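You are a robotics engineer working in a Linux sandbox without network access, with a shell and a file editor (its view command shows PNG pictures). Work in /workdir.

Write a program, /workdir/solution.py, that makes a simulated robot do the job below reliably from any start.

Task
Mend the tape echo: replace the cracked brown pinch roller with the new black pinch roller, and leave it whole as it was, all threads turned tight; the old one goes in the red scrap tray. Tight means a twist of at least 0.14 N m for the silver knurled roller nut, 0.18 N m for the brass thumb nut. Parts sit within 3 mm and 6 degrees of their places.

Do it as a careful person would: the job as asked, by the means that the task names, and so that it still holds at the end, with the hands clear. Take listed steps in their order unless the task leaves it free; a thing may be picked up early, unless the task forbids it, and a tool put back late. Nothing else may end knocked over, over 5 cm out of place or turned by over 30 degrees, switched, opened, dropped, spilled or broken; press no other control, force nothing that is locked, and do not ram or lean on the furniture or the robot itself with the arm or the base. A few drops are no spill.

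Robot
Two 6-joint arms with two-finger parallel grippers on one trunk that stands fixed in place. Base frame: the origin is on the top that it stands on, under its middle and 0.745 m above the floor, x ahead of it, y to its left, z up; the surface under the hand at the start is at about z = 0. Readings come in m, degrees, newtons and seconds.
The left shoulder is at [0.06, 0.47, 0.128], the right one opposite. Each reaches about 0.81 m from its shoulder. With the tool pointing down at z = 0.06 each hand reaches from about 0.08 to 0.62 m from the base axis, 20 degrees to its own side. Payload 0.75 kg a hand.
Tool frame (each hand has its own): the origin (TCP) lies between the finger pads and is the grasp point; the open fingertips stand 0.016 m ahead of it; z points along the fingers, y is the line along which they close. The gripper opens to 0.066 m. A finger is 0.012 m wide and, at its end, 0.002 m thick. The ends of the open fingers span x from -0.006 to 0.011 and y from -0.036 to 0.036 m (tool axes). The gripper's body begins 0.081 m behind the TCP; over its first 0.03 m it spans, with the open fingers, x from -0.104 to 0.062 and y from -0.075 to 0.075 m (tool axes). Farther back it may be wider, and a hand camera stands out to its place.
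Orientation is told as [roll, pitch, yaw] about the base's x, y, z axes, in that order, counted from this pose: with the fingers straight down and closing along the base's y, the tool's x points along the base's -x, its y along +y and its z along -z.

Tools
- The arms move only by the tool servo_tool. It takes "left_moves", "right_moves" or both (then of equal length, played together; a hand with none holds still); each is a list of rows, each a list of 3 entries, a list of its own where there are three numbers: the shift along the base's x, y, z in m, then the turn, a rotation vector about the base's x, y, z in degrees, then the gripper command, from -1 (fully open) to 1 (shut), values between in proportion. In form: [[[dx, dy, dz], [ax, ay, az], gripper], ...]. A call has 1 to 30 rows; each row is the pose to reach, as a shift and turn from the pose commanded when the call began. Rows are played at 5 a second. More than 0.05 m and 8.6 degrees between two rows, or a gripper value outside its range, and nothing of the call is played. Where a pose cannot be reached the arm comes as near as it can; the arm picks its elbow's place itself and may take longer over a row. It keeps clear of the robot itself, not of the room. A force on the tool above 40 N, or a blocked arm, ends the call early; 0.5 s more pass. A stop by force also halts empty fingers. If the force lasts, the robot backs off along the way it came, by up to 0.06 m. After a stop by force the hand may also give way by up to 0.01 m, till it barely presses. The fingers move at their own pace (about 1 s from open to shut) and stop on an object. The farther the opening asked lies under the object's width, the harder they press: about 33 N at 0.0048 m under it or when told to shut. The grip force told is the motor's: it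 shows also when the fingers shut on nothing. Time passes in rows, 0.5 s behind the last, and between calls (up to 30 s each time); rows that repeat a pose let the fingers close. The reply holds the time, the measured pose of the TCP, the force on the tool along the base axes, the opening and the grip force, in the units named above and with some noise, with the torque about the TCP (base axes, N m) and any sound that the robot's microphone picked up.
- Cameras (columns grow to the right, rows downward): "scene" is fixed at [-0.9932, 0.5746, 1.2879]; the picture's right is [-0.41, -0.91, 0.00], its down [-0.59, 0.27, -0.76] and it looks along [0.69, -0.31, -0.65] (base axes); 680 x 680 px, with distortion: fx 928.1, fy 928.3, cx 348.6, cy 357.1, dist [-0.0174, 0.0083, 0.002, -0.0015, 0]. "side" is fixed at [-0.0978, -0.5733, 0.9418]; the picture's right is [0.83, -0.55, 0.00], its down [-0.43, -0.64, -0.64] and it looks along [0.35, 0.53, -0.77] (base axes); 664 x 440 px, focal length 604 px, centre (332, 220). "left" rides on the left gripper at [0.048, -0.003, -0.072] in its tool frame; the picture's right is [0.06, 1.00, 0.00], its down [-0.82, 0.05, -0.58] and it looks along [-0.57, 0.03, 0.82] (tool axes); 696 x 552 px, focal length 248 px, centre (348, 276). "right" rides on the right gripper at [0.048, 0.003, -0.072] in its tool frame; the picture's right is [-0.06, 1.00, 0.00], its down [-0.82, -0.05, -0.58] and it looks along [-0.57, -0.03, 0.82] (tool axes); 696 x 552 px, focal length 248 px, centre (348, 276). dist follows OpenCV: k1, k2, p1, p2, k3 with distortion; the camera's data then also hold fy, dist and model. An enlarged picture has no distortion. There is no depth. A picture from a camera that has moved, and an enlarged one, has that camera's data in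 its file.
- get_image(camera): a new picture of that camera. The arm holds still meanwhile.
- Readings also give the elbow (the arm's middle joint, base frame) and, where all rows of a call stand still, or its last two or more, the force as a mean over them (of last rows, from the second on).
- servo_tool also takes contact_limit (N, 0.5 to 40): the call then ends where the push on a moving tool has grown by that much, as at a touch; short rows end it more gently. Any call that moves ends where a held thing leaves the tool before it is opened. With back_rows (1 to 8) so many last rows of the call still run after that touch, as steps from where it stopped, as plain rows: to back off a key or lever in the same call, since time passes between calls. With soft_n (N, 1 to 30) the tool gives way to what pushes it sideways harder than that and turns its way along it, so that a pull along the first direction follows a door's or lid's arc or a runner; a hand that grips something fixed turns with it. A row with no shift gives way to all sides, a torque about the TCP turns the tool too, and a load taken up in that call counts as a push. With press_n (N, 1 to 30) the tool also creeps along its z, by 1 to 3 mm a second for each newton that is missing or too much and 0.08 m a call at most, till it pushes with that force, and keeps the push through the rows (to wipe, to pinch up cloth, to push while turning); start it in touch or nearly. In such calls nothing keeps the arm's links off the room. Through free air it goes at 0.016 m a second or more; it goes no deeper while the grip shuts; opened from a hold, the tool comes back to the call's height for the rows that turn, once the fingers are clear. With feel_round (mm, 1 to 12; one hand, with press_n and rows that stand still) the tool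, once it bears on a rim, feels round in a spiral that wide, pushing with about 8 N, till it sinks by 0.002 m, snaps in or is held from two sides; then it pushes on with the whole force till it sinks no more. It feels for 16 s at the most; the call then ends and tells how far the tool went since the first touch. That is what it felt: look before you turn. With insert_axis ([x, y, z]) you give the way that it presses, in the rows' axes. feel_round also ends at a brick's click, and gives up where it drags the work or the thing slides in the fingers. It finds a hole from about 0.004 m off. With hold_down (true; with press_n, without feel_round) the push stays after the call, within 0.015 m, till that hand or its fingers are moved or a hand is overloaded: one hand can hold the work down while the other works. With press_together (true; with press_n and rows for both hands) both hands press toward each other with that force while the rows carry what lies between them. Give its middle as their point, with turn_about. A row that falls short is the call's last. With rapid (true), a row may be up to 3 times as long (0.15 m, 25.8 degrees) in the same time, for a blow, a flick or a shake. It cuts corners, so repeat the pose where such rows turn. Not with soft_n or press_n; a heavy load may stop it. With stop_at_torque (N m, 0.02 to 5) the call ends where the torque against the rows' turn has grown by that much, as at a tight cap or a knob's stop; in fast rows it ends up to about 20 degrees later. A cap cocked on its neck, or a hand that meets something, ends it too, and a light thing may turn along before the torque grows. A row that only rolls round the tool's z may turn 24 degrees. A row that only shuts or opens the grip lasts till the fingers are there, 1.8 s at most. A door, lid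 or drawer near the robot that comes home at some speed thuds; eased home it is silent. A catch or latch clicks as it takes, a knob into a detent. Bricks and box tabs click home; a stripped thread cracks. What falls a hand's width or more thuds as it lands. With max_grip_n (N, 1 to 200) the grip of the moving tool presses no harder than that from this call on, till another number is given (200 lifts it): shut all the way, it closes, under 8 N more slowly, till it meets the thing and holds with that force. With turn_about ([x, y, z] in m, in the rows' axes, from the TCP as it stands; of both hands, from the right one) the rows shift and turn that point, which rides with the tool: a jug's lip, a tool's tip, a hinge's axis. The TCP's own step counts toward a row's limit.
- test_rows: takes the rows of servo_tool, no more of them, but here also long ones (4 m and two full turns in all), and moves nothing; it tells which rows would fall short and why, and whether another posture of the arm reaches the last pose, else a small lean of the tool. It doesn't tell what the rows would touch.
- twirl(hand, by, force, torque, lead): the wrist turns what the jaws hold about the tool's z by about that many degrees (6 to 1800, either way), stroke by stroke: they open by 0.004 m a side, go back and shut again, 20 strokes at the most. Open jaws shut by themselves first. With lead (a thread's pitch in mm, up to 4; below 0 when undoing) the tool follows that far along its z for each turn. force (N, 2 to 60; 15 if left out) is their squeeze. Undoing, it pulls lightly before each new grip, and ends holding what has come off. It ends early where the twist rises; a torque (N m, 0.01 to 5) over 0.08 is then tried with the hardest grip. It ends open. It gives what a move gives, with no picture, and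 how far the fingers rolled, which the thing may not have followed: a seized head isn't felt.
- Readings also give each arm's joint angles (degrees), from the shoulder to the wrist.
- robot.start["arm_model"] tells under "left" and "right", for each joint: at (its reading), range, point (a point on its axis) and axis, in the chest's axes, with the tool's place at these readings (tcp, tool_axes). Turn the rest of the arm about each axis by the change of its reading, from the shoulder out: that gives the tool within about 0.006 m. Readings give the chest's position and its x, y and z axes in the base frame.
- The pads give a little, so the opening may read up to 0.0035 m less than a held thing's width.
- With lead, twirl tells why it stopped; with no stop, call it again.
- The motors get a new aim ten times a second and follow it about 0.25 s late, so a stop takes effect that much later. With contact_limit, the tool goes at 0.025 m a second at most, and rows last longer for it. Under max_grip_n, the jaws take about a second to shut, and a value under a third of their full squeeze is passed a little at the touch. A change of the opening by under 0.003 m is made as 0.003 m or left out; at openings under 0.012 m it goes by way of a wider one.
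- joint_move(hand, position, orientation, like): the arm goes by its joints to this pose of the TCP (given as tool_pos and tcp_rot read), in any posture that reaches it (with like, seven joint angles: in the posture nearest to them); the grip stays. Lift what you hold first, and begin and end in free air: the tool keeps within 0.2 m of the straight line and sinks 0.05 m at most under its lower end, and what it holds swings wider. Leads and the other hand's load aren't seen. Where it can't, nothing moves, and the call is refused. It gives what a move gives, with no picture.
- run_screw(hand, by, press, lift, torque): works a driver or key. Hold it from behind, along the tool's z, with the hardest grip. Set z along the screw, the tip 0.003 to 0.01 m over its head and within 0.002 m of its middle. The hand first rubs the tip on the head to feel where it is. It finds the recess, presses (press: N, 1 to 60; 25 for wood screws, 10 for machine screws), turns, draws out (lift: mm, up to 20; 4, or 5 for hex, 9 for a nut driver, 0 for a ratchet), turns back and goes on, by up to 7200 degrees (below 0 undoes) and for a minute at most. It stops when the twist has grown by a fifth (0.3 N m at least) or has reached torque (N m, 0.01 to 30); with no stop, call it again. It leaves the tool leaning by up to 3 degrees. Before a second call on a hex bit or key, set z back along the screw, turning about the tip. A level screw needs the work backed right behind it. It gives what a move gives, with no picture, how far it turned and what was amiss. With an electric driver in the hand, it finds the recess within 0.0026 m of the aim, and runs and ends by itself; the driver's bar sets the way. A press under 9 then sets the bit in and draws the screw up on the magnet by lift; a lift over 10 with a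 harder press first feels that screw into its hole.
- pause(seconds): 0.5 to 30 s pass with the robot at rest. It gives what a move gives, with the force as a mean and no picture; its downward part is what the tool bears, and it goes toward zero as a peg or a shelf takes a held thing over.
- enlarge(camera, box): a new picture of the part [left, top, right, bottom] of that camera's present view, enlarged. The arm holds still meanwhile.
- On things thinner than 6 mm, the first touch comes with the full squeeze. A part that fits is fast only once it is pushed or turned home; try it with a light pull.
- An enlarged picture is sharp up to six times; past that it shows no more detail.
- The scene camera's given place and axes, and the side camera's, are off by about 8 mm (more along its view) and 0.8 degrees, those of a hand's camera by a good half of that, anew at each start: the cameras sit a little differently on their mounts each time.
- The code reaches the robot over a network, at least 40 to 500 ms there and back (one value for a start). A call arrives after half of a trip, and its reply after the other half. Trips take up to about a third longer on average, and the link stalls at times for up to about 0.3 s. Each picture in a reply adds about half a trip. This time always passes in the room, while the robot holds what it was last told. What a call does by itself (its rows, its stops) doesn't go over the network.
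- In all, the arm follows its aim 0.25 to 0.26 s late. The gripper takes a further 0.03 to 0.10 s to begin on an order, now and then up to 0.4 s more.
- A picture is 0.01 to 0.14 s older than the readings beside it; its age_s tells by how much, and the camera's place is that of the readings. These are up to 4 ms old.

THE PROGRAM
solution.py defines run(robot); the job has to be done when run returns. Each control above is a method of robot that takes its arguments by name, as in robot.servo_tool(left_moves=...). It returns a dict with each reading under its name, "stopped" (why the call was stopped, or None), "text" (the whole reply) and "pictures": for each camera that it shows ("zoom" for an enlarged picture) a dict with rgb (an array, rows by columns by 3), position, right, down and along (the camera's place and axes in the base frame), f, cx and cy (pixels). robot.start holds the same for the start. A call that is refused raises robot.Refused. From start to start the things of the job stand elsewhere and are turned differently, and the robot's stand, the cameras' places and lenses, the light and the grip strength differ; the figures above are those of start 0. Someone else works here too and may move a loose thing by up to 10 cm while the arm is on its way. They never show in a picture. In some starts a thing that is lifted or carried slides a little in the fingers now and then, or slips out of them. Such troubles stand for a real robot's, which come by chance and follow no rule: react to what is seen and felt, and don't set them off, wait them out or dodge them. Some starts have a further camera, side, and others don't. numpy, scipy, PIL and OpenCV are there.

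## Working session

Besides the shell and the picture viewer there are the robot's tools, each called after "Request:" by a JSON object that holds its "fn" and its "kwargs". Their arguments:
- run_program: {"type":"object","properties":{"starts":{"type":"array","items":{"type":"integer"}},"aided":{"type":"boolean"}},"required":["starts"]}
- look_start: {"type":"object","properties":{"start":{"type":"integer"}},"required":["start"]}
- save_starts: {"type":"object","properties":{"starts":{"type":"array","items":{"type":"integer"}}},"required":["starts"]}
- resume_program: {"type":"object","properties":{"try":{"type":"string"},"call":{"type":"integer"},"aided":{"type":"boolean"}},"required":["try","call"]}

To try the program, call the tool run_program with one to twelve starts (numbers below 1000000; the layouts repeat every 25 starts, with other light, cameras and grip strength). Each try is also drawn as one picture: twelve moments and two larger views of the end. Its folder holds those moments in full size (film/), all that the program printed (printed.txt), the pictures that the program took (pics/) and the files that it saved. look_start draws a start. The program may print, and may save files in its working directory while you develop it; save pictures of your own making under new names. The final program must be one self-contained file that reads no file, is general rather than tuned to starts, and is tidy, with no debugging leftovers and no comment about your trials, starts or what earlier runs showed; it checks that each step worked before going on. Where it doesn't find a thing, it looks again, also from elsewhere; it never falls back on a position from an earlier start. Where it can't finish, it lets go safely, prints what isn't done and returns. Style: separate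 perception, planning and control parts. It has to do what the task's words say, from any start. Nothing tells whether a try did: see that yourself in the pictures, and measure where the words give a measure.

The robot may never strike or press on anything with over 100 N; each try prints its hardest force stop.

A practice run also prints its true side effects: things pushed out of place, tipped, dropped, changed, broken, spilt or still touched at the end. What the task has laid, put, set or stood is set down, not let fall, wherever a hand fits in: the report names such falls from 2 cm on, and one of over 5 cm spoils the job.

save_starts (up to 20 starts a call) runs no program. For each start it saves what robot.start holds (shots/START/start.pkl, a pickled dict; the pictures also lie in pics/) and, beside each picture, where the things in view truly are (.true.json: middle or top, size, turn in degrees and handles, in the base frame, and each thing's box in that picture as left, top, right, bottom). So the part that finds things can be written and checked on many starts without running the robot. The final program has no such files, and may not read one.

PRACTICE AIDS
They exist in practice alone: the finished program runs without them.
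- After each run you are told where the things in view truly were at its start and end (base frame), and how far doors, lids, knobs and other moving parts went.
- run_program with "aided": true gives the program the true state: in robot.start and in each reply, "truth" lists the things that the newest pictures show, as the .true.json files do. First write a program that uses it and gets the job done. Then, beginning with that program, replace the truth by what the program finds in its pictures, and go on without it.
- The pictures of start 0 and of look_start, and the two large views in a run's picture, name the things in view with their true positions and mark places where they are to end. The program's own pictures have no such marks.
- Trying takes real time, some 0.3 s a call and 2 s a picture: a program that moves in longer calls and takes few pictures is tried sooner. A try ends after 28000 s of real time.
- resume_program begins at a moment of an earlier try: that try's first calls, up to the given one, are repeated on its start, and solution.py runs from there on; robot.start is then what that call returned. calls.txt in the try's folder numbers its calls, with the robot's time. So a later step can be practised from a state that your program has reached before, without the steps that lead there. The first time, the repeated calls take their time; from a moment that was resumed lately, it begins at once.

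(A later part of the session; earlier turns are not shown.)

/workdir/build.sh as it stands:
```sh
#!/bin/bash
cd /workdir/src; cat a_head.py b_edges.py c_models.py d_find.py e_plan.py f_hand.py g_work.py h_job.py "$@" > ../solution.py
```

```bash
cd /workdir && cat src/f_hand.py src/dev.py src/x1.py
```

```text
# ======================================================================
# Control: one arm, its true pose and its motions
# ======================================================================

ROW_TURN = np.radians(6)
ROLL_RANGE = np.radians(170)


class Setback(Exception):
    """Something went wrong that a new attempt may mend."""


class Kinematics:
    """The arm's six turning joints, from the model that the robot tells."""

    JOINTS = [0, 1, 3, 4, 5, 6]

    def __init__(self, start, side):
        model = start["arm_model"][side]
        chest = pose(start["chest position"], np.array(start["chest axes"]).T)
        axes = np.array(model["axis"])[self.JOINTS] @ chest[:3, :3].T
        self.axes = axes / np.linalg.norm(axes, axis=1)[:, None]
        self.points = carry(chest, np.array(model["point"])[self.JOINTS])
        self.rest = np.radians(model["at"])[self.JOINTS]
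        self.limits = np.radians(model["range"])[self.JOINTS]
        self.limits[5] = -np.inf, np.inf
        self.tool = chest @ pose(model["tcp"], Rotation.from_matrix(np.array(model["tool_axes"]).T).as_matrix())
        self.shoulder = self.points[1]

    def forward(self, joints):
        """The tool's pose and the Jacobian."""
        chain, points, axes = np.eye(4), [], []
        for point, axis, rotation in zip(self.points, self.axes, turn(self.axes * (joints - self.rest)[:, None])):
            points.append(carry(chain, point))
            axes.append(chain[:3, :3] @ axis)
            chain = chain @ pose(point - rotation @ point, rotation)
        tool = chain @ self.tool
        return tool, np.hstack([np.cross(axes, tool[:3, 3] - np.array(points)), axes]).T

    def inverse(self, goal, joints):
        """The joint angles near the given ones that come closest to a pose."""
        for _ in range(40):
            tool, jacobian = self.forward(joints)
            step = np.linalg.solve(jacobian.T @ jacobian + 1e-5 * np.eye(6), jacobian.T @ twist(goal, tool))
            joints = np.clip(joints + step / max(1, abs(step).max() / 0.4), *self.limits.T)
            if abs(step).max() < 1e-5:
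                break
        return joints


class Friction:
    """Learns, joint by joint, the command's lead at which the joint is at ease and the play around it."""

    SAG = np.radians([0, -1.0, -0.35, 0, 0, 0])
    USUAL = np.radians([0.17, 0.95, 0.48, 0.12, 0.17, 0.18])

    def __init__(self):
        self.state = np.stack([self.SAG, self.USUAL], 1)
        self.covariance = np.array([np.diag([(0.7 * play) ** 2, (0.25 * play) ** 2]) for play in self.USUAL])

    def lead(self, push=0.0):
        return self.state[:, 0] + push * np.clip(self.state[:, 1], 0.3 * self.USUAL, 2.5 * self.USUAL)

    def forget(self, share):
        self.covariance[:, 0, 0] += (share * self.USUAL) ** 2

    def learn(self, push, lead):
        """Takes in the leads at which the joints that were pushed one way came to rest."""
        for j in np.flatnonzero(push):
            covariance, sense = self.covariance[j], np.array([1.0, push[j]])
            covariance += np.diag([(0.06 * self.USUAL[j]) ** 2, (0.03 * self.USUAL[j]) ** 2])
            gain = covariance @ sense / (sense @ covariance @ sense + (0.15 * self.USUAL[j]) ** 2)
            self.state[j] += gain * (lead[j] - sense @ self.state[j])
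            covariance -= np.outer(gain, sense @ covariance)


class Hand:
    """One arm. Its poses are true ones in the deck's frame: the readings corrected by what its camera saw."""

    def __init__(self, robot, side):
        self.robot, self.side = robot, side
        self.arm = Kinematics(robot.start, side)
        self.friction = Friction()
        self.offsets = np.zeros(6)      # true joint angles less their readings
        self.frame = np.eye(4)          # takes the robot's base frame to the deck's
        self.command = -1.0
        self.load, self.held = None, np.eye(4)
        self._take(robot.start)
        self.aim, self.adrift = self.read, True
        self.told_mount = inv(self.read) @ Picture(robot.start["pictures"][side]).told
        self.mount = self.told_mount

    # ---- readings

    def _take(self, reply):
        self.reply = reply
        rotation = Rotation.from_euler("xyz", self._reading("tcp_rot"), degrees=True).as_matrix()
        self.read = pose(self._reading("tool_pos"), rotation @ FINGERS_DOWN)
        self.joints = self.arm.inverse(self.read, np.radians(self._reading("joint angles"))[self.arm.JOINTS])
        return reply

    def _reading(self, name):
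        return self.reply[f"{self.side}_{name}"]

    @property
    def opening(self):
        return self._reading("gripper_width")

    @property
    def modelled(self):
        """The pose in the base frame that the readings and the joints' offsets give."""
        return self.arm.forward(self.joints + self.offsets)[0]

    @property
    def pose(self):
        return self.frame @ self.modelled

    @property
    def position(self):
        return self.pose[:3, 3]

    @property
    def shoulder(self):
        return carry(self.frame, self.arm.shoulder)

    @property
    def lead(self):
        """How far each joint's command lies ahead of the joint."""
        return self.arm.inverse(self.aim, self.joints) - self.joints

    # ---- reach

    def _joints_for(self, goal, near):
        return self.arm.inverse(inv(self.frame) @ goal, near + self.offsets) - self.offsets

    def bearing(self, place):
        return np.arctan2(*(place[:2] - self.shoulder[:2])[::-1])

    def roll_at(self, goal):
        """About the angle of the wrist's last joint at a pose."""
        return wrap(self.bearing(goal[:3, 3]) - yaw_of(goal))

    def reaches(self, goal):
        bearing = wrap(self.bearing(goal[:3, 3]) - yaw_of(self.frame))
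        joints = self._joints_for(goal, np.array([bearing, 0, 1.4, 0, 1.5, self.roll_at(goal)]))
        miss = twist(goal, self.frame @ self.arm.forward(joints + self.offsets)[0])
        inside = (joints > self.arm.limits[:, 0] + 0.03) & (joints < self.arm.limits[:, 1] - 0.03)
        return (norm(miss[:3]) < 0.001 and norm(miss[3:]) < 0.01 and inside.all()
                and joints[2] > np.radians(17) and abs(wrap(joints[5])) <= ROLL_RANGE)

    def eased(self, goal):
        """A pose in free air, with the fingers swung outward as far as the arm's reach demands."""
        bearing = self.bearing(goal[:3, 3])
        for angle in np.radians(np.arange(0, 46, 3)):
            leaning = twisted(goal, np.r_[0, 0, 0, angle * np.sin(bearing), -angle * np.cos(bearing), 0])
            if self.reaches(leaning):
                return leaning
        return goal

    def error(self, goal):
        """The twist to a goal, its shift taken at the fingertips."""
        return twist(backed(goal, -FINGERTIP), backed(self.pose, -FINGERTIP))

    def miss(self, goal):
        """The distance to a goal, with height and turns counting for less than sideways shifts."""
        return norm(self.error(goal) * [1, 1, 0.4, 0.02, 0.02, 0.04])

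    # ---- pictures

    def look(self, masked=True):
        picture = Picture(self.robot.get_image(camera=self.side)["pictures"][self.side])
        self.read = picture.told @ inv(self.told_mount)
        self.joints = self.arm.inverse(self.read, self.joints)
        return self._placed(picture, masked)

    def enlarge(self, picture, point, times):
        """An enlarged picture of what the newest picture shows around a point."""
        size = np.array(picture.clear.shape[::-1])
        corner = np.clip(picture.project(point) - size / times / 2, 0, size - size / times)
        box = [int(edge) for edge in np.r_[corner, corner + size / times]]
        return self._placed(Picture(self.robot.enlarge(camera=self.side, box=box)["pictures"]["zoom"]), True)

    def _placed(self, picture, masked):
        picture.camera = self.pose @ self.mount @ inv(self.read @ self.told_mount) @ picture.told
        for hull in finger_hulls(self.opening) if masked else ():
            picture.cover(carry(self.pose, hull))
        return picture

    # ---- motions

    def play(self, steps, **options):
        """Plays rows, given as twists from the commanded pose, and keeps track of that pose."""
        rows = [[step[:3].tolist(), np.degrees(step[3:]).tolist(), self.command] for step in steps]
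        before = self.joints[5]
        stop = self._take(self.robot.servo_tool(**{f"{self.side}_moves": rows}, **options))["stopped"]
        if not stop:
            self.aim = twisted(self.aim, steps[-1])
        elif "stop_at_torque" in options:
            self.aim = twisted(self.aim, steps[-1] * abs(self.joints[5] - before) / norm(steps[-1][3:]))
        else:
            self.aim, self.adrift = self.read, True
        if self.load and self.opening < self.load.width - 0.005:
            lost = self.unload()
            lost.forget()
            raise Setback(f"the {lost.name} slipped out of the fingers")
        if stop and "stop_at_torque" not in options:
            raise Setback(stop)
        return stop

    def anchor(self):
        """Makes the commanded pose known again, by commanding one outright. For free air only."""
        easy = self.arm.forward(self.joints + self.friction.lead())[0]
        angles = np.round(Rotation.from_matrix(easy[:3, :3] @ FINGERS_DOWN).as_euler("xyz", degrees=True), 1)
        position = np.round(easy[:3, 3], 4)
        self._take(self.robot.joint_move(hand=self.side, position=position.tolist(), orientation=angles.tolist(),
                                         like=self._reading("joint angles")))
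        self.aim = pose(position, Rotation.from_euler("xyz", angles, degrees=True).as_matrix() @ FINGERS_DOWN)
        self.adrift = False

    def move(self, *goals, speed=0.035, relax=True):
        """Goes along straight legs, by so many metres a row, leading each joint through its friction."""
        path, here = [self.joints], self.pose
        for goal in goals:
            if len(path) > 1:
                path.append(path[-1])
            path += self._leg(here, goal, path[-1], speed)
            here = goal
        self._follow(path, relax)

    def _leg(self, start, goal, joints, speed):
        """The joint angles along a straight leg, with the wrist rolling the way that its range allows."""
        leg, marks = twist(goal, start), [joints]
        count = int(np.ceil(max(norm(leg[:3]) / speed, norm(leg[3:]) / ROW_TURN, 1e-6)))
        for k in range(1, count + 1):
            marks.append(self._joints_for(twisted(start, leg * k / count), marks[-1]))
        marks = np.array(marks)
        detour = np.clip(wrap(marks[-1, 5]), -ROLL_RANGE, ROLL_RANGE) - marks[-1, 5]
        marks[:, 5] += np.linspace(0, detour, count + 1)
        rows = max(count, int(np.ceil((2 * np.pi - norm(leg[3:])) / ROW_TURN))) if abs(detour) > np.pi else count
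        at = np.linspace(0, count, rows + 1)[1:]
        return list(np.stack([np.interp(at, np.arange(count + 1), joint) for joint in marks.T], 1))

    def _follow(self, path, relax=True):
        steps = np.diff(path, axis=0)
        pushes = np.sign(steps) * (abs(steps) > np.radians(0.03))
        aims = [joints + self.friction.lead(push) for joints, push in zip(path[1:], pushes)]
        peak = aims[-1]
        aims += [peak] * 2 + [path[-1] + self.friction.lead()] * relax
        while aims:
            steps, here = [], self.aim
            for aim in (self.arm.forward(joints)[0] for joints in aims[:26]):
                gap = twist(aim, here)
                count = int(np.ceil(max(norm(gap[:3]) / 0.049, norm(gap[3:]) / np.radians(8.4), 1e-6)))
                steps += [twist(twisted(here, gap * k / count), self.aim) for k in range(1, count + 1)]
                here = aim
                aims.pop(0)
                if len(steps) >= 26:
                    break
            self.play(steps)
        self.friction.forget(min(0.6, abs(path[-1] - path[0]).max()))
        if norm(self._reading("ft_force")) < 10 and (abs(path[-1] - self.joints) < self.friction.USUAL + 0.005).all():
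            self.friction.learn(pushes[-1], peak - self.joints)

    def settle(self, goal, tolerance=0.0004, tries=5):
        """Nudges the tool to the goal; the last millimetre is left to the wrist, which has little friction."""
        for _ in range(tries):
            error = (self.error(goal).reshape(2, 3) @ self.frame[:3, :3]).ravel()
            if norm(error[:3]) > 0.004 or norm(error[3:]) > np.radians(0.9):
                self.move(goal, speed=0.012)
            elif norm(error[:2]) > tolerance or abs(error[2]) > 2.5 * tolerance:
                jacobian = self.arm.forward(self.joints + self.offsets)[1]
                rows, used = ([0, 1, 2], [1, 3, 4]) if abs(error[2]) > 2 * tolerance else ([0, 1], [3, 4])
                step = np.zeros(6)
                step[used] = np.linalg.lstsq(jacobian[np.ix_(rows, used)], error[rows], rcond=0.1)[0]
                self._follow([self.joints, self.joints + 0.85 * step])
            else:
                break

    def advance(self, shift, step=0.005, overshoot=0.0):
        """Goes by a shift in steps so short that the soft arm presses only lightly on what it meets.

        Gives the distance that was left when it was held up.
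        """
        start, length = self.pose, norm(shift)
        way, done, stalls = np.asarray(shift) / length, 0.0, 0
        while done < length - 0.0007 and stalls < 2:
            wanted = min(done + step, length + overshoot)
            self.move(twisted(start, np.r_[way * wanted, 0, 0, 0]), speed=0.004)
            before, done = done, (self.position - start[:3, 3]) @ way
            stalls = stalls + 1 if done - before < 0.25 * (wanted - before) else 0
        return length - done

    def roll(self, to, rate=23.5, wait=0, lift=0.0, **options):
        """Turns the wrist's last joint, and nothing else, to an angle in degrees."""
        by = np.radians(to) - self.joints[5] - self.lead[5]
        axis = self.aim[:3, 2] * np.sign(self.arm.forward(self.joints)[1][3:, 5] @ self.aim[:3, 2])
        count = max(1, int(np.ceil(abs(by) / np.radians(rate))))
        steps = [np.r_[0, 0, lift, axis * by] * k / count for k in range(1, count + 1)]
        return self.play([np.zeros(6)] * wait + steps, **options)

    # ---- the fingers

    def open_to(self, opening):
        """Sets the opening that the fingers take with the next motion."""
        self.command = float(np.clip(1 - 2 * opening / FULL_OPENING, -1, 1))

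    def grip(self, opening, force=None):
        self.open_to(opening)
        self.play([np.zeros(6)], **({"max_grip_n": force} if force else {}))

    def take_up(self, part):
        self.load, self.held = part, inv(self.pose) @ part.pose
        part.forget()

    def unload(self):
        part, self.load = self.load, None
        part.pose = self.pose @ self.held
        return part

import pickle as _pickle, functools as _ft, traceback as _tb
class Logged:
    def __init__(self, robot, n=0):
        self._r = robot; self.start = robot.start; self.Refused = robot.Refused
        self._f = open('log.pkl','wb'); self.n = n; self.truth = {}; self.depth=0
        self._t = open('trace.txt','w'); self.clock = 0; self.npic=0
        self._dump('start', {}, robot.start)
        globals()['DEV'] = self
    def _dump(self, name, kw, r):
        rr = {k:v for k,v in r.items() if k!='pictures'}
        rr['pictures'] = {c:{a:b for a,b in p.items() if a!='rgb'} for c,p in r.get('pictures',{}).items()}
        _pickle.dump((self.n,name,kw,rr), self._f); self._f.flush()
        self.clock = r.get('clock', self.clock)
        self.truth = r.get('truth') or self.truth
    def note(self, *a):
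        a=['['+' '.join('%.1f'%v for v in np.ravel(x))+']' if isinstance(x,(np.ndarray,list)) else ('%.3g'%x if isinstance(x,float) else x) for x in a]
        print(self.n,'%.0fs'%self.clock,' '*self.depth,*a,file=self._t,flush=True)
    def __getattr__(self, name):
        def call(**kw):
            self.n += 1
            r = getattr(self._r,name)(**kw)
            self._dump(name,kw,r)
            extra=[l for l in r['text'].split('\n') if l and not l.startswith(('left_','right_','clock','chest','left joints','right joints','taken')) and 'of its own' not in l and not r.get('pictures')]
            if r['stopped'] or extra: self.note('<'+name+'>', 'STOP '+str(r['stopped']) if r['stopped'] else '', ' | '.join(x for x in extra if x!=r['stopped'] and str(r['stopped']) not in x)[:300])
            return r
        return call
def mm(tw): return np.r_[tw[:3]*1000,np.degrees(tw[3:])]
def _pp(T): return 'None' if T is None else '(%.1f %.1f %.1f y%.0f l%.1f)'%(*(T[:3,3]*1000),np.degrees(yaw_of(T)),np.degrees(lean_of(T)))
def _hs(h): r=h.reply; d=h.side; return '%s %s F%s Mz%.2f w%.1f g%.0f'%(d[0],_pp(h.pose),np.round(r[d+'_ft_force']).astype(int).tolist(),r[d+'_moment'][2],1000*r[d+'_gripper_width'],r[d+'_grasp_force'])
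def _wrap(owner,name,after=None,before=None):
    f=getattr(owner,name) if owner else globals()[name]
    @_ft.wraps(f)
    def g(*a,**k):
        if before: DEV.note('>'+name,before(*a,**k)); DEV.depth+=1
        n0=DEV.n
        try: r=f(*a,**k)
        finally:
            if before: DEV.depth-=1
        if after:
            t=after(r,DEV.n-n0,*a,**k)
            if t: DEV.note(name,*t)
        return r
    if owner: setattr(owner,name,g)
    else: globals()[name]=g
_wrap(None,'fit_in',lambda f,n,p,model,*a:(getattr(getattr(model,'__self__',0),'name','deck'),mm(f.state),'m%d s%.2f d%.1f'%(f.matched,f.share,f.doubt*1000)))
_wrap(Hand,'settle',lambda r,n,h,g,*a,**k: n and (n,mm(h.error(g))))
_wrap(Hand,'advance',lambda r,n,h,s,*a,**k:(n,'of %.1f left %.1f'%(norm(s)*1e3,r*1e3),_hs(h)))
_wrap(Hand,'roll',lambda r,n,h,*a,**k:('q6 %.1f lead %.1f'%(np.degrees(h.joints[5]),np.degrees(h.lead[5])),_hs(h)))
_wrap(Hand,'grip',lambda r,n,h,*a,**k:(_hs(h),))
_wrap(Worker,'travel',lambda r,n,w,g:(n,_pp(g),'miss %.1f'%(1e3*w.hand.miss(g))))
_wrap(Worker,'see_load',lambda r,n,w,p:('held',_pp(w.hand.held)))
_wrap(Worker,'_note',lambda r,n,w,p,T:(p.name,_pp(p.pose)))
_wrap(Worker,'calibrate',lambda r,n,w,v:(np.degrees(w.hand.offsets),mm(twist(w.hand.mount,w.hand.told_mount)),_pp(inv(w.hand.frame))))
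_wrap(Worker,'find_mount',lambda r,n,w:(r,mm(twist(w.hand.mount,w.hand.told_mount))))
for _n in ('reach_for','search','unscrew'): _wrap(Worker,_n,None,lambda w,p,*a:p.name)
for _n in ('put','slip_on'): _wrap(Worker,_n,None,lambda w,p,*a:_pp(p))
class _P(_pickle.Pickler):
    def persistent_id(s,o):
        if isinstance(o,Logged): return 'robot'
        if isinstance(o,type) and globals().get(o.__name__) is o and o.__module__==__name__: return o.__name__
class _U(_pickle.Unpickler):
    def persistent_load(s,i): return DEV if i=='robot' else globals()[i]
def checkpoint(job,k):
    job.right.hand.grip((1-job.right.hand.command)/2*FULL_OPENING)
    _P(open('ck%d.pkl'%k,'wb')).dump((DEV.n,job)); DEV.note('CHECKPOINT',k)
def restore(robot,path):
    Logged(robot); n,job=_U(open(path,'rb')).load(); DEV.n=n
    for w in (job.right,job.left): w.hand._take(robot.start)
    return job

def screw_down(self, nut):
    hand=self.hand; hand.unload(); turns=0
    for k in range(10):
        q0=hand.joints[5]; share=(np.radians(STROKE)-q0)/2/np.pi
        hand.open_to(0)
        if k: hand.grip(0,20)
        stop=hand.roll(STROKE,rate=23.5 if turns<4.5 else 12,lift=-PITCH*share,stop_at_torque=.1)
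        turns+=(hand.joints[5]-q0)/2/np.pi
        DEV.note('turns',turns)
        nut.pose=raised(nut.home,PITCH*max(0,THREAD_TURNS-turns))
        if stop and turns>4:
            for j in range(14):
                if abs(hand._reading('moment')[2])>.36: break
                hand.roll(np.degrees(hand.joints[5]+hand.lead[5])+2)
            break
        self.regrip(nut,-STROKE)
    hand.take_up(nut)
Worker.screw_down=screw_down
def run(robot):
    job=Repair(Logged(robot))
    for k,(name,step) in enumerate(job.steps()):
        DEV.note('=====',k,name)
        try: step()
        except Exception as e:
            DEV.note(_tb.format_exc()); print('failed',name,repr(e)[:200]); return
        checkpoint(job,k+1)
```

```bash
cd /workdir && cat src/g_work.py src/h_job.py
```

```text
# ======================================================================
# Control: what one hand can do, checking by sight and by feel
# ======================================================================

# Places in the base frame from which a hand surveys its side of the table, and where it rests.
LOOKOUTS = {"right": ((0.24, -0.17), (0.36, -0.40), (0.30, -0.58), (0.35, -0.17), (0.16, -0.20), (0.26, -0.04),
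                      (0.44, -0.45), (0.40, -0.66)),
            "left": ((0.28, 0.22), (0.30, 0.08), (0.38, 0.30), (0.20, 0.14), (0.32, 0.45), (0.42, 0.16))}
RESTS = {"right": (0.30, -0.45, 0.30), "left": (0.28, 0.42, 0.30)}
LOOKOUT_HEIGHT, LOOKOUT_PITCH = 0.29, 0.25

PITCH = 0.001              # of all three threads
THREAD_TURNS = 6.4
STROKE = 165.0             # the wrist rolls between plus and minus so many degrees


class Worker:
    """A hand and its camera at work on the bench."""

    def __init__(self, robot, side, bench):
        self.hand, self.bench = Hand(robot, side), bench
        self.shunned = []      # tool poses at which taking a part has failed
        self.sure = False      # whether the newest picture fixed the hand at the deck

    # ---- moving about

    def travel(self, goal):
        """Goes up, over and down to a pose in free air."""
        hand = self.hand
        height = passing_height(hand, goal, self.bench)
        if hand.position[2] < height - 0.002:
            hand.move(hand.eased(at_height(hand.pose, height)), speed=0.012 if hand.load else 0.025)
        if hand.adrift:
            hand.anchor()
        over = [hand.eased(at_height(goal, height))] if goal[2, 3] < height else []
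        hand.move(*over, goal, speed=0.028 if hand.load else 0.035)
        if hand.miss(goal) > 0.015:
            hand.adrift = True
            raise Setback("the arm fell short")

    def lookout(self, place):
        return self.hand.eased(self.hand.frame @ down_pose((*place, LOOKOUT_HEIGHT), 0, LOOKOUT_PITCH))

    def rest(self):
        self.travel(self.hand.frame @ down_pose(RESTS[self.hand.side], 0))

    # ---- seeing

    def find_mount(self):
        """Finds how the camera sits on the hand, from where it sees the open fingers."""
        hand = self.hand
        fit = Fit(hand.look(masked=False), finger_edges, inv(hand.told_mount),
                  [0.005, 0.004, 0.006, 0.006, 0.006, 0.006], hand.told_mount[:3, 3]).search(COARSE[1:]).refine()
        if fit.share > 0.7:
            hand.mount = inv(fit.pose)
        return fit.share > 0.7

    def _adopt(self, fit):
        """Takes the hand's pose from a fit of the deck."""
        fit.picture.camera = inv(fit.pose)
        self.hand.frame = fit.picture.camera @ inv(self.hand.modelled @ self.hand.mount)

    def see_deck(self, picture):
        for spread, blurs, share in (([0.002] * 3 + [0.012] * 3, FINE, 0.62), ([0.01] * 3 + [0.05] * 3, COARSE, 0.75)):
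            fit = fit_in(picture, self.bench.deck_model, np.eye(4), spread, self.hand.position, blurs)
            if fit.share > share and fit.matched > 25 and fit.doubt < 0.0028:
                self._adopt(fit)
                return True
        return False

    def search_deck(self, views):
        hand = self.hand
        for view in views:
            hand.move(hand.eased(at_height(hand.pose, max(hand.position[2], 0.26))), view)
            picture = hand.look()
            fit = find_deck(picture, self.bench, carry(hand.frame, grid((0.08, 0.55), (-0.5, 0.3), 0.012)))
            if fit:
                self._adopt(fit)
                return
        raise Setback("the tape echo is not in sight")

    def calibrate(self, views):
        """Finds the joints' offsets from how the deck looks in several postures."""
        hand, sightings, mount = self.hand, [], self.hand.mount
        deck = inv(hand.frame)

        def misses(x):
            level = flat_pose((deck[0, 3] + x[6], deck[1, 3] + x[7], 0), yaw_of(deck) + x[8])
            off = [twist(hand.arm.forward(joints + x[:6])[0], level @ camera @ inv(pose((*x[9:], 0)) @ mount))
                   for joints, camera in sightings]
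            return np.r_[(off / np.repeat([0.001, 0.008], 3)).ravel(),
                         x / [0.02, 0.015, 0.02, 0.05, 0.05, 0.04, 0.04, 0.04, 0.1, 0.001, 0.0005]]

        for view in views:
            if view is not None:
                hand.move(hand.eased(view))
            picture = hand.look()
            if self.see_deck(picture):
                sightings.append((hand.joints, picture.camera))
                found = least_squares(misses, np.zeros(11), loss="soft_l1").x
                hand.offsets, hand.mount = found[:6], pose((*found[9:], 0)) @ mount
                hand.frame = picture.camera @ inv(hand.modelled @ hand.mount)
        if len(sightings) < 2:
            raise Setback("the tape echo could not be measured")

    def see_load(self, picture):
        """Measures how the load sits in the fingers."""
        hand, part = self.hand, self.hand.load
        fit = (fit_part(picture, part, hand.pose @ hand.held, 0.002, 0.002, 0.05)
               or fit_part(picture, part, hand.pose @ hand.held, 0.006, 0.005, 0.25, COARSE[2:]))
        if fit:
            hand.held = inv(hand.pose) @ fit.place
        if isinstance(part, Disc) and self.holds_square:
            middle = carry(hand.held, (0, 0, part.height))
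            hand.held = pose(middle, FINGERS_DOWN) @ pose((0, 0, -part.height))
        picture.cover(carry(hand.pose @ hand.held, part.hull()))

    @property
    def holds_square(self):
        return lean_of(self.hand.held) < np.radians(5)

    def observe(self):
        """Takes a picture and corrects by it the load's place in the fingers and the hand's place at the deck."""
        picture = self.hand.look()
        if self.hand.load:
            self.see_load(picture)
        self.sure = DECK_BODY.gaps(self.hand.position)[0] < 0.06 and self.see_deck(picture)
        return picture

    def _note(self, part, place):
        """Notes a part's pose, evened out where it plainly lies flat or on its pin."""
        if lean_of(place) < np.radians(7 if isinstance(part, Disc) else 2.5):
            place = levelled(place @ pose((0, 0, part.height))) @ pose((0, 0, -part.height))
            support = self.bench.support(place[None, :3, 3], part)[0]
            if support > 0 and abs(place[2, 3] - support) < 0.004:
                place = at_height(place, support)
        part.pose = place

    def see(self, part):
        """Looks whether a part is about where it is thought to be, and notes where it is."""
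        picture = self.observe()
        fit = (fit_part(picture, part, part.pose, 0.003, 0.001 if self.sure else 0.004, 0.05)
               or fit_part(picture, part, part.pose, 0.012, 0.005, 0.2, COARSE[2:]))
        if fit:
            self._note(part, fit.place)
        else:
            part.forget()
        return bool(fit)

    def spot(self, part, picture, around):
        """Searches the newest picture for a part, checking each likely place in an enlarged picture."""
        for guess in likely_poses(picture, part, self.bench, around, 0.3):
            times = min(6, 42 * norm(guess[:3, 3] - picture.camera[:3, 3]) / picture.f / part.extent.max())
            close = self.hand.enlarge(picture, guess[:3, 3], times) if times > 1.3 else picture
            fit = fit_part(close, part, guess, 0.006, 0.006, 0.2, COARSE)
            if fit and fit.share > 0.68:
                self._note(part, fit.place)
                return True
        return False

    def search(self, part):
        """Looks for a part from above where it last was, and then from all over this side of the table."""
        hand = self.hand
        views = [self.lookout(place) for place in LOOKOUTS[hand.side]]
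        if part.last_pose is not None:
            last = part.last_pose[:3, 3]
            near = [hand.eased(down_pose((*last[:2], height), hand.bearing(last) + side, LOOKOUT_PITCH))
                    for height, side in ((0.2, 0), (0.24, 1.6), (0.24, -1.6))]
            views = [view for view in near if hand.reaches(view) and norm((last - hand.shoulder)[:2]) > 0.17] \
                + sorted(views, key=lambda view: norm(view[:3, 3] - last))
        for view in views:
            self.travel(view)
            if self.spot(part, self.observe(), view[:3, 3]):
                return
        raise Setback(f"the {part.name} is not in sight")

    # ---- taking and leaving

    def reach_for(self, part, roll=0.0):
        """Brings the open fingers around a part."""
        hand = self.hand
        hand.open_to(part.width + SPARE)
        for _ in range(5):
            if part.pose is None:
                self.search(part)
            expected = part.pose
            plan = plan_grip(hand, part, expected, self.bench, self.shunned, roll)
            if not plan:
                raise Setback(f"the {hand.side} hand has no way to take the {part.name}")
            grip = inv(expected) @ plan[0]
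            self.travel(hand.eased(backed(plan[0], 0.05)))
            if not self.see(part) or norm(twist(part.pose, expected) * np.repeat([1, 0.06], 3)) > 0.012:
                continue
            hand.settle(backed(part.pose @ grip, part.grip_depth + 0.006), 0.001)
            if self.see(part):
                break
        else:
            raise Setback(f"the {part.name} does not stay in sight")
        goal = part.pose @ grip
        hand.settle(backed(goal, part.grip_depth + 0.005), 0.0007)
        self.shunned.append(goal)
        if hand.advance(goal[:3, 3] - hand.position, 0.008) > 0.004:
            raise Setback(f"the fingers met something at the {part.name}")
        hand.settle(goal, 0.0006, 3)

    def close_on(self, part, force):
        self.hand.grip(0, force)
        if abs(self.hand.opening - part.width) > 0.003:
            self.hand.grip(part.width + SPARE)
            raise Setback(f"the fingers did not close on the {part.name}")
        self.shunned.clear()

    def pick(self, part):
        self.reach_for(part)
        self.close_on(part, 25)
        self.hand.take_up(part)

    def line_up(self, place, hover, tolerance, roll=0.0):
        """Brings the load to just above a pose, and corrects that by sight."""
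        hand = self.hand
        plan = plan_put(hand, place, self.bench, roll)
        if not plan:
            raise Setback(f"the {hand.side} hand has no way to put the {hand.load.name} there")
        self.travel(hand.eased(raised(plan[0], hover + 0.008)))
        for last in (False, False, False, False, True):
            self.observe()
            goal = place @ inv(hand.held)
            if isinstance(hand.load, Disc):
                goal = place @ flat_pose((0, 0, 0), yaw_of(plan[0]) - yaw_of(goal)) @ inv(hand.held)
            goal = raised(goal, hover)
            if last or hand.miss(goal) < 1.5 * tolerance:
                return goal
            hand.settle(goal, tolerance)

    def lower_to(self, height, step=0.005, overshoot=0.001):
        """Lowers the load till it is at a height or is held up; gives how far above that height it is."""
        now = (self.hand.pose @ self.hand.held)[2, 3]
        return self.hand.advance((0, 0, height - now), step, overshoot) if now > height else now - height

    def let_go(self):
        hand = self.hand
        part = hand.unload()
        hand.grip(part.width + SPARE)
        hand.move(hand.eased(backed(hand.pose, 0.05)), speed=0.015)
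        return part

    def put(self, place):
        """Sets the load down on a level surface and looks that it stays there."""
        self.line_up(place, 0.012, 0.0015)
        if self.lower_to(place[2, 3] - (0.0005 if self.sure else 0.008), 0.004) > 0.018:
            raise Setback(f"something is in the way of the {self.hand.load.name}")
        part = self.let_go()
        if not self.see(part):
            self.search(part)

    # ---- threads

    def regrip(self, nut, to):
        """Opens the fingers, rolls the wrist back and centres the hand on a nut again."""
        hand = self.hand
        hand.open_to(nut.width + 0.009)
        hand.roll(to, wait=1)
        self.observe()
        hand.settle(down_pose(nut.position + [0, 0, GRIP_HEIGHT], yaw_of(hand.pose)), 0.0007, 3)

    def unscrew(self, nut):
        """Turns a nut off its thread, and ends holding it."""
        hand = self.hand
        self.reach_for(nut, np.radians(STROKE - 15))
        self.close_on(nut, 30)
        turns = 0.0
        for _ in range(14):
            share = (hand.joints[5] + np.radians(STROKE)) / (2 * np.pi)
            hand.open_to(0)
            hand.roll(-STROKE, wait=1, lift=PITCH * share, max_grip_n=30 if turns < 1 else 20)
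            turns += share
            nut.pose = raised(nut.home, PITCH * min(turns, THREAD_TURNS))
            if turns > THREAD_TURNS + 0.4:
                gripping = hand.pose
                if hand.advance((0, 0, 0.005), 0.004) < 0.002:
                    nut.pose = hand.pose @ inv(gripping) @ nut.pose
                    hand.take_up(nut)
                    return
                hand.move(gripping)
            self.regrip(nut, STROKE)
        raise Setback(f"the {nut.name} does not come off")

    def slip_on(self, entry, tip, roll=0.0):
        """Lowers the load onto its pins till it is as low as the entry pose; tip is where it would rest on them."""
        hand = self.hand
        for aside in ((0, 0), (0, 0), (1, 0), (-1, 0), (0, 1), (0, -1)):
            place = pose(0.0012 * np.r_[aside, 0]) @ entry
            self.line_up(place, tip - entry[2, 3] + 0.003, 0.0003, roll)
            caught = max(entry[2, 3], tip - 0.004)
            if self.lower_to(caught) < 0.0015 and self.lower_to(entry[2, 3], 0.007) < 0.002:
                return
        raise Setback(f"the {hand.load.name} does not go on")

# ======================================================================
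# The job
# ======================================================================

ATTEMPTS = 5


class Repair:
    """The steps of the repair. Each of them can be begun again after a setback."""

    def __init__(self, robot):
        self.bench = Bench()
        self.right, self.left = Worker(robot, "right", self.bench), Worker(robot, "left", self.bench)

    def steps(self):
        bench = self.bench
        upper = [*bench.thumb_nuts, bench.lid, bench.cover, bench.roller_nut, bench.spacer]
        return ([("find the tape echo, the new roller and the tray", self.survey)]
                + [(f"take off the {part.name}", partial(self.set_aside, part)) for part in upper]
                + [("put the old roller in the scrap tray", self.scrap_old_roller)]
                + [(f"fit the {part.name}", partial(self.fit, part)) for part in [bench.new_roller] + upper[::-1]]
                + [("take the hands away", self.right.rest)])

    def survey(self):
        right, left, bench = self.right, self.left, self.bench
        for worker, view in ((left, down_pose(RESTS["left"], 0)), (right, right.lookout(LOOKOUTS["right"][0]))):
            worker.hand.anchor()
            worker.hand.move(view)
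            if not worker.find_mount():
                raise Setback("the fingers are not in sight")
        right.search_deck([right.lookout(place) for place in LOOKOUTS["right"]])
        places = ((-0.01, -0.05, 0.22), (-0.02, 0.01, 0.20), (0, -0.07, 0.19), (-0.01, -0.02, 0.19))
        right.calibrate([None] + [down_pose(place, right.hand.bearing(np.array(place)) - roll)
                                  for place, roll in zip(places, np.radians([50, 150, -50, -150]))])
        pictures = []
        for place in LOOKOUTS["right"][:3]:
            right.travel(right.lookout(place))
            pictures.append(right.hand.look())
            if bench.new_roller.pose is None:
                right.spot(bench.new_roller, pictures[-1], right.hand.position)
        bench.table = TableMap(pictures)
        if bench.new_roller.pose is None:
            right.search(bench.new_roller)
        right.rest()
        left.hand.frame = right.hand.frame
        shoulder = left.hand.shoulder * [1, 1, 0]
        views = []
        for reach, side, height in ((0.5, 1.0, 0.25), (0.46, 1.9, 0.25), (0.5, -1.2, 0.23)):
            place = shoulder * max(0.1, 1 - reach / norm(shoulder)) + [0, 0, height]
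            views.append(left.hand.eased(down_pose(place, left.hand.bearing(place) + side, 0.2)))
        left.search_deck(views)
        left.calibrate([None] + views[1:])
        left.search(bench.tray)
        left.rest()

    def take(self, worker, part):
        """Gets a part into a hand."""
        if worker.hand.load is part:
            return
        on_thread = part in self.bench.nuts and part.pose is not None and norm((part.position - part.home[:3, 3])[:2]) < 0.003
        if on_thread:
            worker.unscrew(part)
        else:
            worker.pick(part)

    def set_aside(self, part):
        self.take(self.right, part)
        place = plan_rest(self.right.hand, part, self.bench)
        if place is None:
            raise Setback(f"there is no room to lay the {part.name} aside")
        self.right.put(place)

    def scrap_old_roller(self):
        right, left, roller, tray = self.right, self.left, self.bench.old_roller, self.bench.tray
        self.take(right, roller)
        place = plan_handover(right.hand, left.hand, roller, self.bench)
        right.put(place)
        right.rest()
        self.take(left, roller)
        left.travel(left.hand.eased(down_pose(tray.position + [0, 0, 0.13], left.hand.bearing(tray.position))))
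        if not left.see(tray):
            left.search(tray)
        left.put(raised(levelled(tray.pose), tray.FLOOR))
        left.rest()

    def fit(self, part):
        right, bench = self.right, self.bench
        self.take(right, part)
        if isinstance(part, Disc):
            right.travel(raised(right.hand.pose, 0.02))
            right.observe()
            if not right.holds_square:
                self.set_aside(part)
                self.take(right, part)
        if part in bench.nuts:
            right.slip_on(raised(part.home, PITCH * THREAD_TURNS), STUD_TOP if part in bench.thumb_nuts else SPINDLE_TOP, np.radians(-120))
            right.screw_down(part)
        elif part is bench.cover:
            right.slip_on(raised(part.home, 0.008), 0.08)
            right.lower_to(DECK_TOP - 0.003, 0.012, 0.012)
        elif part is bench.lid:
            right.slip_on(part.home, STUD_TOP - part.height + 0.003)
        else:
            right.slip_on(part.home, SPINDLE_TOP)
        right.let_go()
        if not (right.see(part) and part.at_home):
            raise Setback(f"the {part.name} is not in its place")
```

```bash
cd /workdir && ./build.sh dev.py x1.py && python3 -c "import solution" && ls runs | tail -3
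```

```text
013_start3
013_start4
013_start9
```

Request:
{"fn": "run_program", "kwargs": {"starts": [6,14]}}

```text
start 6: the program ran to its end; ended at 739 s after 366 calls; force stops 0; side effects: echo roller old is still touched; picture: runs/014_start6/film.png
truly, at the start (base frame, m): tape echo deck middle [0.205, -0.172, 0.069], turned -67.0 degrees; new black pinch roller middle [0.21, -0.451, 0.015], turned 107.0 degrees; green deck lid middle [0.227, -0.163, 0.109], turned -67.0 degrees; brass thumb nut middle [0.197, -0.093, 0.13], turned -67.0 degrees; brass thumb nut middle [0.257, -0.233, 0.131], turned -67.0 degrees; echo scrap top [0.245, 0.169, 0.004], turned -101.0 degrees; yellow tour t-shirt middle [0.356, 0.486, 0.031], its own corners (two of the hem, then the upper outer ends) [[0.368, 0.454, 0.009], [0.375, 0.48, 0.001], [0.443, 0.544, 0.001], [0.257, 0.459, 0.002]], the middle of its top edge [0.34, 0.53, 0.002], 21% lying open; tape echo leaflet middle [0.539, -0.385, 0.133], turned -93.0 degrees; spare part board middle [0.244, -0.403, 0.009], turned -92.0 degrees; red scrap tray middle [0.245, 0.169, 0.015], turned -101.0 degrees
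truly, at the end (base frame, m): tape echo deck middle [0.205, -0.172, 0.069], turned -67.0 degrees; new black pinch roller middle [0.21, -0.451, 0.015], turned 107.0 degrees; white spacer collar middle [0.293, -0.214, 0.075], turned -84.0 degrees; green deck lid middle [0.357, -0.072, 0.039], turned -67.0 degrees; silver knurled roller nut middle [0.253, -0.121, 0.076], turned 165.0 degrees; black head cover middle [0.357, -0.373, 0.023], turned -87.0 degrees; brass thumb nut middle [0.174, -0.249, 0.076], turned 176.0 degrees; brass thumb nut middle [0.195, -0.294, 0.076], turned -162.0 degrees; cracked brown pinch roller middle [0.242, 0.172, 0.114], turned -102.0 degrees; echo scrap top [0.245, 0.169, 0.004], turned -101.0 degrees; red scrap tray middle [0.245, 0.169, 0.015], turned -101.0 degrees; spare part board middle [0.244, -0.403, 0.009], turned -92.0 degrees; tape echo leaflet middle [0.539, -0.385, 0.133], turned -93.0 degrees; yellow tour t-shirt middle [0.356, 0.486, 0.031], its own corners (two of the hem, then the upper outer ends) [[0.368, 0.454, 0.009], [0.375, 0.48, 0.001], [0.443, 0.544, 0.001], [0.257, 0.459, 0.002]], the middle of its top edge [0.34, 0.53, 0.002], 21% lying open
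failed put the old roller in the scrap tray Setback('the left hand has no way to put the old roller there')

start 14: the program ran to its end; ended at 76 s after 34 calls; force stops 0; side effects: none; picture: runs/014_start14/film.png
truly, at the start (base frame, m): tape echo deck middle [0.304, -0.167, 0.069], turned -75.0 degrees; new black pinch roller middle [0.21, -0.42, 0.017], turned 159.0 degrees; green deck lid middle [0.327, -0.161, 0.109], turned -75.0 degrees; brass thumb nut middle [0.308, -0.088, 0.13], turned -75.0 degrees; brass thumb nut middle [0.346, -0.235, 0.131], turned -75.0 degrees; echo scrap top [0.267, 0.158, 0.004], turned -109.0 degrees; yellow tour t-shirt middle [0.356, 0.486, 0.031], its own corners (two of the hem, then the upper outer ends) [[0.368, 0.454, 0.009], [0.375, 0.48, 0.001], [0.443, 0.544, 0.001], [0.257, 0.459, 0.002]], the middle of its top edge [0.34, 0.53, 0.002], 21% lying open; spare part board middle [0.246, -0.414, 0.009], turned -99.0 degrees; tape echo leaflet middle [0.592, -0.346, 0.133], turned -89.0 degrees; red scrap tray middle [0.267, 0.158, 0.015], turned -109.0 degrees
truly, at the end (base frame, m): tape echo deck middle [0.304, -0.167, 0.069], turned -75.0 degrees; new black pinch roller middle [0.21, -0.42, 0.017], turned 159.0 degrees; green deck lid middle [0.327, -0.161, 0.109], turned -75.0 degrees; brass thumb nut middle [0.308, -0.088, 0.13], turned -75.0 degrees; brass thumb nut middle [0.346, -0.235, 0.131], turned -75.0 degrees; echo scrap top [0.267, 0.158, 0.004], turned -109.0 degrees; red scrap tray middle [0.267, 0.158, 0.015], turned -109.0 degrees; spare part board middle [0.246, -0.414, 0.009], turned -99.0 degrees; tape echo leaflet middle [0.592, -0.346, 0.133], turned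 -89.0 degrees
failed find the tape echo, the new roller and the tray Setback('the tape echo is not in sight')
```

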